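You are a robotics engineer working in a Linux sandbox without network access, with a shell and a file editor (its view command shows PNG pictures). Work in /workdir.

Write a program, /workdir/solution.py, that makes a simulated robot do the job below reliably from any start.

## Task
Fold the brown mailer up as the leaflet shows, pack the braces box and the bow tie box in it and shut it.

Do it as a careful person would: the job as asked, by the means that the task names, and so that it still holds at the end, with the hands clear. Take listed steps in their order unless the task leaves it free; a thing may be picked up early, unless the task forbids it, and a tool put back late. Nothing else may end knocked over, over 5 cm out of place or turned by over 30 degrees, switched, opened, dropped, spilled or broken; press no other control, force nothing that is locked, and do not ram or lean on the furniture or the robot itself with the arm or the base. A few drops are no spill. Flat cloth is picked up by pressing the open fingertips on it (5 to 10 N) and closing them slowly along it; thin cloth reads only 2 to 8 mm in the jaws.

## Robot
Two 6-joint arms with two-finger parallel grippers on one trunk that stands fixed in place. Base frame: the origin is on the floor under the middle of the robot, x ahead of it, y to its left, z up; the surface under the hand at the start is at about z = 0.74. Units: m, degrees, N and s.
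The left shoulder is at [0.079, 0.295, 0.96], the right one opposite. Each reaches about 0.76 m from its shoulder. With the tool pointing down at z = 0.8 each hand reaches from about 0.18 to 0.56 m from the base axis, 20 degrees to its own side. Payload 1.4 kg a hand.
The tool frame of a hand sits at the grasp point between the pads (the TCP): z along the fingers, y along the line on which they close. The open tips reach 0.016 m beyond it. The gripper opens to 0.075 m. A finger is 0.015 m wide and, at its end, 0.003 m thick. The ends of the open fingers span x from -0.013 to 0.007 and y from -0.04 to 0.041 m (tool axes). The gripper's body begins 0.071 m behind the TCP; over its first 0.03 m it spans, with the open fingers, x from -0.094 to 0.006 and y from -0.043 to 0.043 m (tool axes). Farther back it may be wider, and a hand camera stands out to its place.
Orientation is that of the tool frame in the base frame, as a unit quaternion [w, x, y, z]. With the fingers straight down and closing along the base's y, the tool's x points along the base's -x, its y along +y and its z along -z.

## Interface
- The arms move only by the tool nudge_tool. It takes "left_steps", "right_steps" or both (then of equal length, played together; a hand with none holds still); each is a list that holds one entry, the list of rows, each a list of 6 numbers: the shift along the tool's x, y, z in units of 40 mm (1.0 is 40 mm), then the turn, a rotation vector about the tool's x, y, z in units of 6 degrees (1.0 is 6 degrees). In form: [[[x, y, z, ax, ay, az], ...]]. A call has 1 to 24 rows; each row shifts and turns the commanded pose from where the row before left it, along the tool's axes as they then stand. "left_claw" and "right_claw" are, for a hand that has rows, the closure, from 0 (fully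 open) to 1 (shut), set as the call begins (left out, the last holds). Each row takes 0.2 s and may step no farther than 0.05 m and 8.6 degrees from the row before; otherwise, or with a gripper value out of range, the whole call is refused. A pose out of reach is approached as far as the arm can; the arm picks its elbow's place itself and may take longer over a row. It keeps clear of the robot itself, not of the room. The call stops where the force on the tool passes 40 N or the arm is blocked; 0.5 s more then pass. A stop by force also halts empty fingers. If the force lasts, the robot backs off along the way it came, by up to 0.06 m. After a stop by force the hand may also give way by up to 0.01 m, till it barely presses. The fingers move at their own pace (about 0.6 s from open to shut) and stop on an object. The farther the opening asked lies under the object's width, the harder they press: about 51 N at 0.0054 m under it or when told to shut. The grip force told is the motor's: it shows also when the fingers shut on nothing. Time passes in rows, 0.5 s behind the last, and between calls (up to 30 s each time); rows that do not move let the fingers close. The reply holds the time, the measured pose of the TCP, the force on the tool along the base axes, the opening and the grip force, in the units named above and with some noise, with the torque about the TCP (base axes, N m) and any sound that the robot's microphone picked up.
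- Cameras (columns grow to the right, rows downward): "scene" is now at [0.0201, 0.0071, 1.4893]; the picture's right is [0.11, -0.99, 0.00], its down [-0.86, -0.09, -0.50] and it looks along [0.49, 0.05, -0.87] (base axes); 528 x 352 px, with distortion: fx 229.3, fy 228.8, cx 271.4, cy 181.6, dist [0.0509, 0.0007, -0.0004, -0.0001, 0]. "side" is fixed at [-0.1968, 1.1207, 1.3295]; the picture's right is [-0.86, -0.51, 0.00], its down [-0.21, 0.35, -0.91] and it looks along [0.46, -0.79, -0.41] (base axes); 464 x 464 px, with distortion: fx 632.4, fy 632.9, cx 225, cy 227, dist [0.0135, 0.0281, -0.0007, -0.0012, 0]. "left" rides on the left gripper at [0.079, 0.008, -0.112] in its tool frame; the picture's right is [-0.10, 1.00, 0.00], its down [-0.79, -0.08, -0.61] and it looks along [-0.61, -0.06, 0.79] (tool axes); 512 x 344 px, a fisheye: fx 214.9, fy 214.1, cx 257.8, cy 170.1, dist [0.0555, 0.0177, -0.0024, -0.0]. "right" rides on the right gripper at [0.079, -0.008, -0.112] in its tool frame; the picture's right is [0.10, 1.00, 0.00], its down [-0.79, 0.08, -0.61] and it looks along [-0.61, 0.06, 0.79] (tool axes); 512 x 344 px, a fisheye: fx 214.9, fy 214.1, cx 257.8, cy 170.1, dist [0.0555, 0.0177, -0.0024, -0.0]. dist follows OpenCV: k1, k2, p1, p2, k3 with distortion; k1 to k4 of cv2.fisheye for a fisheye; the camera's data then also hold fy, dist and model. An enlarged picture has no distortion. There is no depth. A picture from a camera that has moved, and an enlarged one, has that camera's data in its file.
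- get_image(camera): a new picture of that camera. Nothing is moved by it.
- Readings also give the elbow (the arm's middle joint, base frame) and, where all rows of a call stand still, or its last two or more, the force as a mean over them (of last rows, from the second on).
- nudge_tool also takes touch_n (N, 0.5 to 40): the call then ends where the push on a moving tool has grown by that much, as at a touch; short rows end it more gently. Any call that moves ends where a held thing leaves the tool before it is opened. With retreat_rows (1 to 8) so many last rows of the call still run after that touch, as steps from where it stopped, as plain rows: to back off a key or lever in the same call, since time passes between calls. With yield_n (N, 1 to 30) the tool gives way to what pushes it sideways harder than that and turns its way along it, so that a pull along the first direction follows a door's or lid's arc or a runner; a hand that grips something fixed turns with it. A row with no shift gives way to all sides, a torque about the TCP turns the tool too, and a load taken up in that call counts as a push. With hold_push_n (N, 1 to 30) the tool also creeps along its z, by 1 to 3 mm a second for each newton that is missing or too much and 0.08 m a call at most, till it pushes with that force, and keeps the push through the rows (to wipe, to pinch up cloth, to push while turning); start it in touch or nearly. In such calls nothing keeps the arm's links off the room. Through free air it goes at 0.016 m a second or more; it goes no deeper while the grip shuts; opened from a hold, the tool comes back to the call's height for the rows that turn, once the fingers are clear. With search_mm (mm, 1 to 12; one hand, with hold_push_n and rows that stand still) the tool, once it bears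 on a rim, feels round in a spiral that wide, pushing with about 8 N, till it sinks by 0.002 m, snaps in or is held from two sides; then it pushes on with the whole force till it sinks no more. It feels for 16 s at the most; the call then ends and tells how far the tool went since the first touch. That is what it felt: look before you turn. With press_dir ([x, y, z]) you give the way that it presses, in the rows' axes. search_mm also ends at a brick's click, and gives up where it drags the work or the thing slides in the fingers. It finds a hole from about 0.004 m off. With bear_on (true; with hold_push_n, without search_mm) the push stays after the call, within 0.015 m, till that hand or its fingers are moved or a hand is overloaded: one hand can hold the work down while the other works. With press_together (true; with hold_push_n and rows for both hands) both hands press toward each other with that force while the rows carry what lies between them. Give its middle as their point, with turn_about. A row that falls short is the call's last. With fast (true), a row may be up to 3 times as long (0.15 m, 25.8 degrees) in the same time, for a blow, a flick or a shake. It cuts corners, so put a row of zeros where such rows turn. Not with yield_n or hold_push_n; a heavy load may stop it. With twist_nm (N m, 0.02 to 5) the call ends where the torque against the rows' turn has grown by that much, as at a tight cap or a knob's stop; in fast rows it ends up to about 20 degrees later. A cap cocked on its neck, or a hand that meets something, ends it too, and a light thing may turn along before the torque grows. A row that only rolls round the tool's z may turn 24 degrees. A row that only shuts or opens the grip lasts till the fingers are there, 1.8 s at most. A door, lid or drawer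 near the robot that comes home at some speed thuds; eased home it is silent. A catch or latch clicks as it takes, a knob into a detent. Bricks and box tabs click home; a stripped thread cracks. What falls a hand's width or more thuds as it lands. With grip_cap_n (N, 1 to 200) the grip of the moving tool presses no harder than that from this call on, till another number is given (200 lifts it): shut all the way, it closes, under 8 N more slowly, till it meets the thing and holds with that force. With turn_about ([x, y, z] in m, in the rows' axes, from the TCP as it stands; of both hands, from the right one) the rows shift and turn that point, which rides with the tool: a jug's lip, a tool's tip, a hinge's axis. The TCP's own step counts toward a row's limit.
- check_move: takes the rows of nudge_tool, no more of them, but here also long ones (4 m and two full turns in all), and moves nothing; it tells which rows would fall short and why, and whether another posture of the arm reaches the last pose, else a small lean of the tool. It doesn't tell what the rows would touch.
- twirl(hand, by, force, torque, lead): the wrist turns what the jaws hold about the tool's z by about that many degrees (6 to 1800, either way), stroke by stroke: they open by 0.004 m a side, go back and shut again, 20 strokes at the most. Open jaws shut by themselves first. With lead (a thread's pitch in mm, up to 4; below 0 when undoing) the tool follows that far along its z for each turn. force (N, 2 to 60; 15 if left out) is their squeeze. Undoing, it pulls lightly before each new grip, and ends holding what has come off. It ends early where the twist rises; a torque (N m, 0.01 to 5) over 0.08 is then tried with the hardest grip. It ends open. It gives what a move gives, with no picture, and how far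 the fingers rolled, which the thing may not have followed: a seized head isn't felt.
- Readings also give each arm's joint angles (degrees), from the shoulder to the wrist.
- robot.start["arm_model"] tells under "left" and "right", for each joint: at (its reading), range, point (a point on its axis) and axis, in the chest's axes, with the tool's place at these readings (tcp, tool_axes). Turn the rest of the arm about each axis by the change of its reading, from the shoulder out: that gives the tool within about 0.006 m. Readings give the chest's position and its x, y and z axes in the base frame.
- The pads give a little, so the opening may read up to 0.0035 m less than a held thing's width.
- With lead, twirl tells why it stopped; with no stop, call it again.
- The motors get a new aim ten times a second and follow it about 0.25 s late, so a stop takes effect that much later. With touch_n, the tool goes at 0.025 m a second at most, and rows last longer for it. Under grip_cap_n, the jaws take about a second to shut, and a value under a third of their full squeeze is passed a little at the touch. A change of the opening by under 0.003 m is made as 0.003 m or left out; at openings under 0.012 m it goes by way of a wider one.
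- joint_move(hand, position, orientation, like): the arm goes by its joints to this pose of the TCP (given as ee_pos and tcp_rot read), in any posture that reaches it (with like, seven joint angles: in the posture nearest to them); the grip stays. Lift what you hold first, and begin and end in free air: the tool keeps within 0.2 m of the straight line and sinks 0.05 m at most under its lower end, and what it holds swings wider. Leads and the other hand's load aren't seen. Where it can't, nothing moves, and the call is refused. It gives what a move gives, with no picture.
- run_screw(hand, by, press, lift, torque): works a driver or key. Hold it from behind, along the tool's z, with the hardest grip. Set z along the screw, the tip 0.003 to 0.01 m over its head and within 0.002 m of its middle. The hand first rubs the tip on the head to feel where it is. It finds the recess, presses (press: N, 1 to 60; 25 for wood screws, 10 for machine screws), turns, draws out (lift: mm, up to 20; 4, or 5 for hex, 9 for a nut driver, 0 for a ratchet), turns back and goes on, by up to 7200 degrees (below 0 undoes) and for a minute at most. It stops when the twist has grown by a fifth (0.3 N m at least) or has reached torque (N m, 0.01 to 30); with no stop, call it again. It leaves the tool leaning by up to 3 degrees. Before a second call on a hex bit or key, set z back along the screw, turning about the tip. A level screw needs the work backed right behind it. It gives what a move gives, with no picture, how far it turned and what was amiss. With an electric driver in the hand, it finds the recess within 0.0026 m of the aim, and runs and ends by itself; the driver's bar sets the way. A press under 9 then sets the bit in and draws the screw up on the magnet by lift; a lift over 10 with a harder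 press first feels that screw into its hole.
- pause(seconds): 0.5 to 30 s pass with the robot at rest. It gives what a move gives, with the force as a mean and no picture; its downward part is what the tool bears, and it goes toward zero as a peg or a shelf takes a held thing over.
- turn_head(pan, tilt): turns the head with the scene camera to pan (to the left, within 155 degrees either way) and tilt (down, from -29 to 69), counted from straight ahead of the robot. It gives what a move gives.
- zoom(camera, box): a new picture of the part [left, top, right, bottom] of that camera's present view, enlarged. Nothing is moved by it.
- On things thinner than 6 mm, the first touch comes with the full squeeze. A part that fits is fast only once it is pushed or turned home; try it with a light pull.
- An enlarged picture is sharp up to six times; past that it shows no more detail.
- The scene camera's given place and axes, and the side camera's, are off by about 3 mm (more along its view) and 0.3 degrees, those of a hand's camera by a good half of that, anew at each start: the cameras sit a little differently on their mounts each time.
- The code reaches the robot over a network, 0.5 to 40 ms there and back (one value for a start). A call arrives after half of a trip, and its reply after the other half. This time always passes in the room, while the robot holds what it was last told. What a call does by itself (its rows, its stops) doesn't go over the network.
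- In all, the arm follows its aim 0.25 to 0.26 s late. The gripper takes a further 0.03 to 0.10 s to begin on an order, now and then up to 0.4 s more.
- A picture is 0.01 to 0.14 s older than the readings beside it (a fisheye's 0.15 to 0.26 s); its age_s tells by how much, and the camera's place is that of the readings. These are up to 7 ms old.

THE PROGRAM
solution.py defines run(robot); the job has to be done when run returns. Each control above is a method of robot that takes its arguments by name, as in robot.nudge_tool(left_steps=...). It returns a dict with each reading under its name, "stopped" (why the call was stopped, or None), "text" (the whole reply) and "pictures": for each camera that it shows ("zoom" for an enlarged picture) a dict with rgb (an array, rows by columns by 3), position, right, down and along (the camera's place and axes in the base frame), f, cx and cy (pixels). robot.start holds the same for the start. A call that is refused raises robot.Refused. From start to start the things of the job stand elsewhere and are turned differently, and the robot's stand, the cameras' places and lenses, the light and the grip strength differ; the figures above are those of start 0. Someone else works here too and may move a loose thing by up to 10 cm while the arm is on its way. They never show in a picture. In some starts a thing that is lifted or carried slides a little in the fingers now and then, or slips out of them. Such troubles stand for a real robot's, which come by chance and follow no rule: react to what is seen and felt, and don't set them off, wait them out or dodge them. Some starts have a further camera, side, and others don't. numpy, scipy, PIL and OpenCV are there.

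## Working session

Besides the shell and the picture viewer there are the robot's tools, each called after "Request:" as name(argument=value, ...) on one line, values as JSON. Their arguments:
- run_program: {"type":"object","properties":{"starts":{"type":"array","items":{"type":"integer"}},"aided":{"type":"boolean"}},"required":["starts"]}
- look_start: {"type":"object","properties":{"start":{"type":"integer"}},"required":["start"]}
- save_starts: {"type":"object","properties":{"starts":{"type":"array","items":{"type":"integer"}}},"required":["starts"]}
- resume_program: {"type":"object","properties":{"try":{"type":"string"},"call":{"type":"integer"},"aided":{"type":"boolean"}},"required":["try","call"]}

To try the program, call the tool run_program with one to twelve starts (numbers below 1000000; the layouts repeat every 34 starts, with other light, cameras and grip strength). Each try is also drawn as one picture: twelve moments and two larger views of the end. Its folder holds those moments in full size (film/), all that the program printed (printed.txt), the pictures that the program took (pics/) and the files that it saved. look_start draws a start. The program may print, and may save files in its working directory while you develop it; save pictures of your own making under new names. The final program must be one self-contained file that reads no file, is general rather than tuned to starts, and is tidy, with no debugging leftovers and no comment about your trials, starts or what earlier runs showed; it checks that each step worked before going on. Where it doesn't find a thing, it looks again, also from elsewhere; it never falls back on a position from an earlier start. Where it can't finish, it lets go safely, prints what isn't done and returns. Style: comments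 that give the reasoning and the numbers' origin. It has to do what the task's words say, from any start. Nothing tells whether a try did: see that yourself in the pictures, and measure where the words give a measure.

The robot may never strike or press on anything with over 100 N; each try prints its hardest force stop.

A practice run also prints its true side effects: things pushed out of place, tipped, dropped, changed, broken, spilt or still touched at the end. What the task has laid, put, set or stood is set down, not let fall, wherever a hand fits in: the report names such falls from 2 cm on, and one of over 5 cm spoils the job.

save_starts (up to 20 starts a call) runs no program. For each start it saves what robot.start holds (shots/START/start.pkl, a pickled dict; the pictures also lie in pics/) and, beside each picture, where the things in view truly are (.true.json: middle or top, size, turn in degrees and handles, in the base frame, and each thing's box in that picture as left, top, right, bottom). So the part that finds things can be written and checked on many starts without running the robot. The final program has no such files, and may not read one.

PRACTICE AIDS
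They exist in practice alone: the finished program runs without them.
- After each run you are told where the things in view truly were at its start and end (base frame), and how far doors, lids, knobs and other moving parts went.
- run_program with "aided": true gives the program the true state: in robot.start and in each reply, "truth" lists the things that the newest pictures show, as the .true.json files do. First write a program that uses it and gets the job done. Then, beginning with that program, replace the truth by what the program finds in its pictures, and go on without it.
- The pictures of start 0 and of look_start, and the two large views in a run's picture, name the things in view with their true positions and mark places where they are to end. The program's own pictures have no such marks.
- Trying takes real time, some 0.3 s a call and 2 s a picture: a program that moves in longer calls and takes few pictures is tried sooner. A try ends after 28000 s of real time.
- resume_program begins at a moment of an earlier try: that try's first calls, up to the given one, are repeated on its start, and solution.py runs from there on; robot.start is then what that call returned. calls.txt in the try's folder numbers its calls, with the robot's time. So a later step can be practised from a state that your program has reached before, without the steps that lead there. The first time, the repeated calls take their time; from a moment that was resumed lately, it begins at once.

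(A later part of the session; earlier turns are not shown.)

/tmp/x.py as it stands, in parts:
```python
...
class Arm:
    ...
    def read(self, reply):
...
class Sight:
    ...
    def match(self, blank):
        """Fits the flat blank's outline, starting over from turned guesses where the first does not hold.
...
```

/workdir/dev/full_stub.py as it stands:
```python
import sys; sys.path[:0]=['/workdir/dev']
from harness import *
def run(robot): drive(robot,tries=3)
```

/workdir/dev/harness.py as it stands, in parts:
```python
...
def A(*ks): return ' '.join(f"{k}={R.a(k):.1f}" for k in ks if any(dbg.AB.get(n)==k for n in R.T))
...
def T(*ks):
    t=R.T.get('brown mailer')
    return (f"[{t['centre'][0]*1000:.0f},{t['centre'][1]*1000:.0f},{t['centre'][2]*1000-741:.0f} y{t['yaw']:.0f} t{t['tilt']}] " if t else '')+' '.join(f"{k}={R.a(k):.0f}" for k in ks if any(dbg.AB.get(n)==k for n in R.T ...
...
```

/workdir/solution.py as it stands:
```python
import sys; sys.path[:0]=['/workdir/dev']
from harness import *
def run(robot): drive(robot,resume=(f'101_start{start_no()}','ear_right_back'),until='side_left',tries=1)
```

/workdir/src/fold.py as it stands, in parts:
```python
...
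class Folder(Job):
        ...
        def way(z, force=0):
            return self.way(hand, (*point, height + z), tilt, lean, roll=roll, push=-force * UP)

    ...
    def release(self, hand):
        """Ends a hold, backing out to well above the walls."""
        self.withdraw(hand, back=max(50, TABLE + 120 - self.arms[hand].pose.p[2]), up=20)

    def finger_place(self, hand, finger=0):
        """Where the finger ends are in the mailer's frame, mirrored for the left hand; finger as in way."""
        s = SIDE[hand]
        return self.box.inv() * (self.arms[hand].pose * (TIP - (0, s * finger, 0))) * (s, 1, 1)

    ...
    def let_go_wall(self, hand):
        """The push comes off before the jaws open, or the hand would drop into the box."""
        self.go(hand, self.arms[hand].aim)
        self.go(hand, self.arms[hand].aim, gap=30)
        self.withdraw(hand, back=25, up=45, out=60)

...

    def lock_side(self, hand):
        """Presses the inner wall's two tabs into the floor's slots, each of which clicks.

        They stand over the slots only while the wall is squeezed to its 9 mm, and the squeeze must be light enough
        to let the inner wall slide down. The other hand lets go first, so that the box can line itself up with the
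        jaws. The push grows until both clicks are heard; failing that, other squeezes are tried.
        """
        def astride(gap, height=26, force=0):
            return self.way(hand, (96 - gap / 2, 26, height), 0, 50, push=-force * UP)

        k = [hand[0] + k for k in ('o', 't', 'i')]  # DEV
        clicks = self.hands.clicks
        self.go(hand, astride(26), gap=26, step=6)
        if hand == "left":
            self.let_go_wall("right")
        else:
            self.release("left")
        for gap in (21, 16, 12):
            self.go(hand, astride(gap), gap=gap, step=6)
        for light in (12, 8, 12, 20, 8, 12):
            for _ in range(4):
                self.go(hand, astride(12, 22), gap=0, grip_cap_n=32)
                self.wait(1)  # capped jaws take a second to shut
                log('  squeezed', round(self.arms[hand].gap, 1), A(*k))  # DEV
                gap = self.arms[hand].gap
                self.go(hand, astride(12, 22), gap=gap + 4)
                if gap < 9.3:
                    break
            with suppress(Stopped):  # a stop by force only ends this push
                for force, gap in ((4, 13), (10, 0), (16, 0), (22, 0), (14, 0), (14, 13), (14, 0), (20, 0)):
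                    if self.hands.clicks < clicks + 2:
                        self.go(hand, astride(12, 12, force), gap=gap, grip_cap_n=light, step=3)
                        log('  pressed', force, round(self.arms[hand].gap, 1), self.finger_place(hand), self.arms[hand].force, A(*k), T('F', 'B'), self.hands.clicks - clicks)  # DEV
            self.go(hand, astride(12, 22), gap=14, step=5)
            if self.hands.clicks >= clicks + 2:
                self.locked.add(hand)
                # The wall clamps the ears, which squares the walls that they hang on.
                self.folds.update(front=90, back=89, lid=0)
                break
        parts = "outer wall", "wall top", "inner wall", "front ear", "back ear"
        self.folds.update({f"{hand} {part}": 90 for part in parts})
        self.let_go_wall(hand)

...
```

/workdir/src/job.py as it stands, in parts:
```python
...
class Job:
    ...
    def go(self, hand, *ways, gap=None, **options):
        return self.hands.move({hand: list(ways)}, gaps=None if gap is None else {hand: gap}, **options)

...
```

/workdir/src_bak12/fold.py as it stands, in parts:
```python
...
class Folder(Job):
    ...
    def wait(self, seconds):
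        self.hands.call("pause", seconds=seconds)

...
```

Request:
resume_program(try="101_start34", call=383, aided=true)

```text
start 34: the program ran to its end; ended at 770 s after 140 calls; force stops 1, the hardest at 40 N; side effects: none; picture: runs/106_start34/film.png
truly, at the start (base frame, m): brown mailer middle [0.463, 0.097, 0.741], turned -152.0 degrees; braces box middle [0.426, -0.341, 0.749], turned 78.0 degrees; brown mailer inside top [0.465, 0.094, 0.743], turned -152.0 degrees; bow tie box middle [0.434, 0.474, 0.749], turned 112.0 degrees; brown mailer right front ear middle [0.321, 0.119, 0.741], turned to -0.0 degrees (shut 90.0, open 0.0); brown mailer front wall middle [0.422, 0.174, 0.741], turned to 0.0 degrees (shut 90.0, open 0.0); brown mailer right outer wall middle [0.353, 0.039, 0.741], turned to -0.0 degrees (shut 90.0, open 0.0); brown mailer right wall top middle [0.323, 0.024, 0.741], turned to 0.0 degrees (shut 90.0, open 0.0); brown mailer right inner wall middle [0.294, 0.008, 0.741], turned to 0.0 degrees (shut 90.0, open 0.0); brown mailer right back ear middle [0.401, -0.032, 0.741], turned to 0.0 degrees (shut 90.0, open 0.0); brown mailer left front ear middle [0.524, 0.227, 0.741], turned to -0.0 degrees (shut 90.0, open 0.0); brown mailer back wall middle [0.503, 0.02, 0.741], turned to -0.0 degrees (shut 90.0, open 0.0); brown mailer left outer wall middle [0.572, 0.155, 0.741], turned to -0.0 degrees (shut 90.0, open 0.0); brown mailer left wall top middle [0.602, 0.171, 0.741], turned to 0.0 degrees (shut 90.0, open 0.0); brown mailer right lid wing middle [0.451, -0.104, 0.741], turned to 0.0 degrees (shut 90.0, open 0.0); brown mailer left back ear middle [0.604, 0.075, 0.741], turned to 0.0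 degrees (shut 90.0, open 0.0)
truly, at the end (base frame, m): brown mailer middle [0.386, 0.005, 0.741], turned -89.0 degrees; braces box middle [0.429, -0.376, 0.749], turned 0.0 degrees; brown mailer inside top [0.39, 0.005, 0.743], turned -89.0 degrees; bow tie box middle [0.434, 0.474, 0.749], turned 112.0 degrees; brown mailer left lid wing middle [0.443, 0.11, 0.858], turned to 0.2 degrees (shut 90.0, open 0.0); brown mailer right lid wing middle [0.445, -0.099, 0.858], turned to 0.2 degrees (shut 90.0, open 0.0); brown mailer left wall top middle [0.384, 0.095, 0.803], turned to 85.0 degrees (shut 90.0, open 0.0); brown mailer right wall top middle [0.387, -0.085, 0.803], turned to 85.2 degrees (shut 90.0, open 0.0); brown mailer left front ear middle [0.352, 0.095, 0.771], turned to 89.5 degrees (shut 90.0, open 0.0); brown mailer left outer wall middle [0.384, 0.098, 0.772], turned to 89.6 degrees (shut 90.0, open 0.0); brown mailer right front ear middle [0.355, -0.086, 0.771], turned to 89.5 degrees (shut 90.0, open 0.0); brown mailer left inner wall middle [0.385, 0.091, 0.773], turned to 94.3 degrees (shut 90.0, open 0.0); brown mailer right outer wall middle [0.387, -0.089, 0.772], turned to 89.6 degrees (shut 90.0, open 0.0); brown mailer left back ear middle [0.417, 0.095, 0.771], turned to 89.5 degrees (shut 90.0, open 0.0); brown mailer right inner wall middle [0.387, -0.082, 0.773], turned to 94.2 degrees (shut 90.0, open 0.0); brown mailer right back ear middle [0.419, -0.085, 0.771], turned to 89.5 degrees (shut 90.0, open 0.0)
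truly, parts that move: brown mailer right front ear turns from 90 (shut) to 0 (open) degrees: -0 at the start, -0 to 91.4 on the way, 89.5 at the end; brown mailer front wall turns from 90 (shut) to 0 (open) degrees: 0 at the start, 0 to 89 on the way, 89 at the end; brown mailer right outer wall turns from 90 (shut) to 0 (open) degrees: -0 at the start, -0 to 90.5 on the way, 89.6 at the end; brown mailer right wall top turns from 90 (shut) to 0 (open) degrees: 0 at the start, 0 to 98.6 on the way, 85.2 at the end; brown mailer right inner wall turns from 90 (shut) to 0 (open) degrees: 0 at the start, -1.8 to 110.5 on the way, 94.2 at the end; brown mailer right back ear turns from 90 (shut) to 0 (open) degrees: 0 at the start, 0 to 91.3 on the way, 89.5 at the end; brown mailer left front ear turns from 90 (shut) to 0 (open) degrees: -0 at the start, -0 to 89.8 on the way, 89.5 at the end; brown mailer back wall turns from 90 (shut) to 0 (open) degrees: -0 at the start, -0 to 92.2 on the way, 89 at the end
```

Request:
resume_program(try="101_start53", call=411, aided=true)

```text
start 53: the program ran to its end; ended at 756 s after 94 calls; force stops 0; side effects: none; picture: runs/107_start53/film.png
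truly, at the start (base frame, m): brown mailer middle [0.353, 0.096, 0.741], turned 38.0 degrees; braces box middle [0.46, -0.17, 0.749], turned 164.0 degrees; brown mailer inside top [0.35, 0.099, 0.743], turned 38.0 degrees; bow tie box middle [0.495, 0.344, 0.749], turned 132.0 degrees; brown mailer left front ear middle [0.316, -0.043, 0.741], turned to -0.0 degrees (shut 90.0, open 0.0); brown mailer left wall top middle [0.229, -0.002, 0.741], turned to 0.0 degrees (shut 90.0, open 0.0); brown mailer left outer wall middle [0.256, 0.019, 0.741], turned to -0.0 degrees (shut 90.0, open 0.0); brown mailer left inner wall middle [0.203, -0.023, 0.741], turned to 0.0 degrees (shut 90.0, open 0.0); brown mailer left back ear middle [0.21, 0.092, 0.741], turned to 0.0 degrees (shut 90.0, open 0.0); brown mailer front wall middle [0.407, 0.028, 0.741], turned to 0.0 degrees (shut 90.0, open 0.0); brown mailer back wall middle [0.299, 0.164, 0.741], turned to -0.0 degrees (shut 90.0, open 0.0); brown mailer left lid wing middle [0.163, 0.167, 0.741], turned to 0.0 degrees (shut 90.0, open 0.0); brown mailer right front ear middle [0.496, 0.1, 0.741], turned to -0.0 degrees (shut 90.0, open 0.0); brown mailer lid middle [0.246, 0.231, 0.741], turned to -0.0 degrees (shut 90.0, open 0.0); brown mailer right outer wall middle [0.45, 0.173, 0.741], turned to -0.0 degrees (shut 90.0, open 0.0); brown mailer right lid wing middle [0.327, 0.296, 0.741], turned to 0.0 degrees (shut 90.0, open 0.0)
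truly, at the end (base frame, m): brown mailer middle [0.38, 0.008, 0.741], turned -90.0 degrees; braces box middle [0.454, -0.376, 0.749], turned -180.0 degrees; brown mailer inside top [0.384, 0.008, 0.743], turned -90.0 degrees; bow tie box middle [0.485, 0.371, 0.749], turned 179.0 degrees; brown mailer left lid wing middle [0.438, 0.113, 0.858], turned to 0.4 degrees (shut 90.0, open 0.0); brown mailer right lid wing middle [0.438, -0.096, 0.858], turned to 0.2 degrees (shut 90.0, open 0.0); brown mailer left wall top middle [0.38, 0.099, 0.803], turned to 81.5 degrees (shut 90.0, open 0.0); brown mailer right wall top middle [0.38, -0.082, 0.803], turned to 86.3 degrees (shut 90.0, open 0.0); brown mailer left front ear middle [0.348, 0.098, 0.771], turned to 89.5 degrees (shut 90.0, open 0.0); brown mailer left outer wall middle [0.38, 0.102, 0.772], turned to 89.6 degrees (shut 90.0, open 0.0); brown mailer left inner wall middle [0.38, 0.095, 0.774], turned to 97.7 degrees (shut 90.0, open 0.0); brown mailer right front ear middle [0.348, -0.082, 0.771], turned to 89.5 degrees (shut 90.0, open 0.0); brown mailer right outer wall middle [0.38, -0.085, 0.772], turned to 89.5 degrees (shut 90.0, open 0.0); brown mailer left back ear middle [0.412, 0.098, 0.771], turned to 89.5 degrees (shut 90.0, open 0.0); brown mailer right inner wall middle [0.38, -0.078, 0.773], turned to 93.0 degrees (shut 90.0, open 0.0)
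truly, parts that move: brown mailer left front ear turns from 90 (shut) to 0 (open) degrees: -0 at the start, -0 to 89.8 on the way, 89.5 at the end; brown mailer left wall top turns from 90 (shut) to 0 (open) degrees: 0 at the start, -0.1 to 98.7 on the way, 81.5 at the end; brown mailer left outer wall turns from 90 (shut) to 0 (open) degrees: -0 at the start, -0 to 90.3 on the way, 89.6 at the end; brown mailer left inner wall turns from 90 (shut) to 0 (open) degrees: 0 at the start, 0 to 100.4 on the way, 97.7 at the end; brown mailer left back ear turns from 90 (shut) to 0 (open) degrees: 0 at the start, 0 to 89.8 on the way, 89.5 at the end; brown mailer front wall turns from 90 (shut) to 0 (open) degrees: 0 at the start, 0 to 89.1 on the way, 89.1 at the end; brown mailer back wall turns from 90 (shut) to 0 (open) degrees: -0 at the start, -0 to 92.1 on the way, 89 at the end; brown mailer left lid wing turns from 90 (shut) to 0 (open) degrees: 0 at the start, 0 to 0.5 on the way, 0.4 at the end
```

```bash
cd /workdir; grep -h 'squeezed\|STOP\|>>\|  pressed' runs/10[67]_*/log.txt | cut -c1-88
```

```text
  squeezed 13.6 ro=89.4 rt=74.2 ri=97.5
  squeezed 12.3 ro=89.4 rt=71.9 ri=101.8
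  squeezed 10.5 ro=89.7 rt=69.9 ri=106.5
  squeezed 10.1 ro=89.7 rt=69.9 ri=107.2
  pressed 4 14.3 [88.3 26.6 15. ] [-5.3 -1.9 17.7] ro=89.8 rt=70.5 ri=106.6 [387,8,0 y-9
  pressed 10 11.2 [88.2 25.8 13.8] [-4.9 -3.5 20.3] ro=90.4 rt=68.9 ri=108.2 [388,8,0 y-
  pressed 16 11.2 [89.5 23.2 11. ] [-2.1 -2.1 24.4] ro=90.4 rt=69.0 ri=108.2 [388,8,0 y-
  pressed 22 11.2 [91.4 20.6  7.5] [-2.   1.3 23.6] ro=90.3 rt=69.0 ri=108.2 [388,8,0 y-
  pressed 14 10.9 [89.8 23.6 11.4] [-1.8 -0.9 23.5] ro=90.3 rt=69.1 ri=108.3 [388,8,1 y-
  pressed 14 14.0 [89.  22.6 10.9] [-1.8 -1.  22.2] ro=89.7 rt=70.6 ri=106.8 [388,8,1 y-
  pressed 14 10.9 [88.7 24.9 12.3] [-5.  -3.1 24.8] ro=90.4 rt=69.0 ri=108.5 [388,8,0 y-
  pressed 20 10.5 [90.1 20.9  8.6] [-0.8 -1.4 25.1] ro=90.4 rt=69.0 ri=108.6 [388,8,0 y-
  squeezed 8.8 ro=90.0 rt=69.5 ri=110.5
  pressed 4 12.9 [90.1 25.9 15. ] [-7.  -5.1 18.6] ro=90.1 rt=69.5 ri=106.1 [384,4,0 y-9
  pressed 10 11.9 [90.8 25.3 13.7] [-3.8 -0.5 22.6] ro=90.1 rt=69.4 ri=107.1 [384,5,0 y-
  pressed 16 11.5 [92.6 21.9  9.6] [-2.7 -1.6 25.5] ro=90.3 rt=69.0 ri=107.5 [384,5,0 y-
  pressed 22 11.5 [94.1 19.1  6.1] [ 0.7  0.6 24.6] ro=90.2 rt=69.1 ri=107.5 [384,5,0 y-
  pressed 14 11.5 [90.4 22.2 11.1] [-1.5 -1.5 25.4] ro=90.0 rt=69.6 ri=107.0 [384,5,1 y-
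  pressed 14 12.9 [90.9 23.9 11.5] [-3.7 -2.1 27.1] ro=89.7 rt=70.0 ri=106.6 [383,5,0 y-
  pressed 14 11.2 [90.6 23.9 12. ] [-3.3 -2.7 25.6] ro=90.5 rt=68.8 ri=107.9 [384,5,0 y-
   >> 447 stopped in row 2 (right hand): the force on the tool passed its limit  ['heard
  squeezed 11.9 lo=89.4 lt=72.0 li=101.7
  squeezed 9.8 lo=89.8 lt=69.7 li=108.1
  squeezed 8.8 lo=90.0 lt=69.4 li=110.6
  pressed 4 13.3 [88.7 27.6 16. ] [-2.7  2.  13.4] lo=89.7 lt=70.1 li=105.3 [388,3,0 y-8
  pressed 10 12.3 [88.7 26.5 14.4] [-0.7  1.9 17.8] lo=90.0 lt=69.6 li=106.1 [388,3,1 y-
  pressed 16 12.3 [90.1 24.5 11.9] [-3.3  2.2 25.5] lo=90.1 lt=69.4 li=106.4 [388,3,0 y-
  pressed 22 11.9 [93.1 21.9  8.8] [ 0.8 -1.  23.1] lo=90.1 lt=69.3 li=106.6 [388,3,0 y-
  pressed 14 11.9 [90.5 25.6 12.8] [-2.6  1.5 24.8] lo=90.1 lt=69.3 li=106.7 [388,3,0 y-
  pressed 14 11.9 [90.4 25.6 12.9] [-2.4  2.9 23. ] lo=90.1 lt=69.3 li=106.8 [388,3,0 y-
  pressed 14 11.9 [90.4 25.6 12.9] [-2.1  1.4 23.3] lo=90.1 lt=69.3 li=106.9 [388,3,0 y-
  pressed 20 11.9 [92.4 22.7  9.8] [-1.4  1.2 25. ] lo=90.2 lt=69.2 li=107.0 [388,3,0 y-
  squeezed 8.8 lo=89.9 lt=72.0 li=108.2
  pressed 4 12.9 [91.4 25.9 15.4] [-7.3  3.3 15.6] lo=90.1 lt=69.6 li=109.0 [386,4,0 y-8
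  pressed 10 9.1 [91.2 26.3 13.9] [-4.9  1.7 21. ] lo=90.3 lt=74.4 li=105.8 [389,3,0 y-8
   >> 517  ['heard: click, click']
  pressed 16 9.1 [91.9 23.2 11.2] [-1.4  0.6 22. ] lo=90.1 lt=79.8 li=100.6 [389,3,0 y-8
  squeezed 9.9 ro=89.8 rt=69.8 ri=107.8
  squeezed 8.8 ro=89.9 rt=71.0 ri=109.1
   >> 449  ['heard: click, click']
  pressed 4 12.9 [90.8 24.2 12.7] [-3.8 -1.7 13.4] ro=90.4 rt=87.3 ri=93.2 [376,10,0 y-9
   >> 496  ['heard: click, click']
  squeezed 8.8 lo=89.7 lt=81.4 li=99.0
```

```bash
cd /workdir; python3 - <<'E'
s=open('/workdir/src/fold.py').read()
a=s.index('    def lock_side(self, hand):'); b=s.index('        parts = "outer wall"')
s=s[:a]+'''    def lock_side(self, hand):
        """Presses the inner wall's two tabs into the floor's slots, each of which clicks.

        They stand over the slots only while the wall is squeezed to its 9 mm. On the way there they drag on the
        floor and must lift the inner wall, which the pads' friction hinders, so it is worked in by repeated
        squeezes. Firm ones close it best and light ones let it slide down, so the two alternate. The other hand lets
        go first, so that the box can line itself up with the jaws.
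        """
        def astride(gap, height=26, force=0):
            return self.way(hand, (96 - gap / 2, 26, height), 0, 50, push=-force * UP)

        def press():
            # A growing push drags the inner wall down; at last the jaws open and the gripper's body bears on the top.
            for force, gap in ((4, None), (10, None), (16, None), (22, None), (14, None), (14, 13)):
                if self.hands.clicks < home:
                    self.go(hand, astride(12, 12, force), gap=gap, step=3)
                    log('  pressed', force, round(arm.gap, 1), self.finger_place(hand), arm.force, A(*k), T('F', 'B'), self.hands.clicks - home + 2)  # DEV

        k = [hand[0] + k for k in ('o', 't', 'i')]  # DEV
        arm, home = self.arms[hand], self.hands.clicks + 2
        self.go(hand, astride(26), gap=26, step=6)
        if hand == "left":
            self.let_go_wall("right")
        else:
            self.release("left")
        for gap in (21, 16, 12):
            self.go(hand, astride(gap), gap=gap, step=6)
        for squeeze in (20, 30, 12, 30, 8, 20, 12) * 2:
            self.go(hand, astride(12, 22), gap=0, grip_cap_n=squeeze)
            self.wait(1)  # capped jaws take a second to shut
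            log('  squeezed', squeeze, round(arm.gap, 1), A(*k))  # DEV
            if arm.gap < 10.5:
                with suppress(Stopped):  # a stop by force only ends this push
                    press()
            self.go(hand, astride(12, 22), gap=max(arm.gap + 4, 13) if arm.gap > 10.5 else None, step=5)
            if self.hands.clicks >= home:
                self.locked.add(hand)
                # The wall clamps the ears, which squares the walls that they hang on.
                self.folds.update(front=90, back=89, lid=0)
                break
'''+s[b:]
s=s.replace('''            if arm.gap < 10.5:
                with suppress(Stopped):  # a stop by force only ends this push
                    press()
            self.go(hand, astride(12, 22), gap=max(arm.gap + 4, 13) if arm.gap > 10.5 else None, step=5)
''','''            if arm.gap < 10.5:
                with suppress(Stopped):  # a stop by force only ends this push
                    press()
                self.go(hand, astride(12, 22), step=5)
            else:
                self.go(hand, astride(12, 22), gap=arm.gap + 4)
''')
open('/workdir/src/fold.py','w').write(s)
E
cat > dev/locks3.py <<'E'
import sys,glob,re
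for r in sys.argv[1:]:
    for f in sorted(glob.glob(f'/workdir/runs/{r}_*/log.txt')):
        o=''
        for l in open(f):
            m=re.match(r'  squeezed (\d+) ([\d.]+)',l)
            if m: o+=f' {m[1]}:{m[2]}'
            if re.match(r'  pressed \d',l): o+='.'
            if l.startswith('== side'): o+=' ||'
        print(f.split('/')[-2][9:],o)
E
cp dev/full_stub.py solution.py
```

```text
(no output)
```

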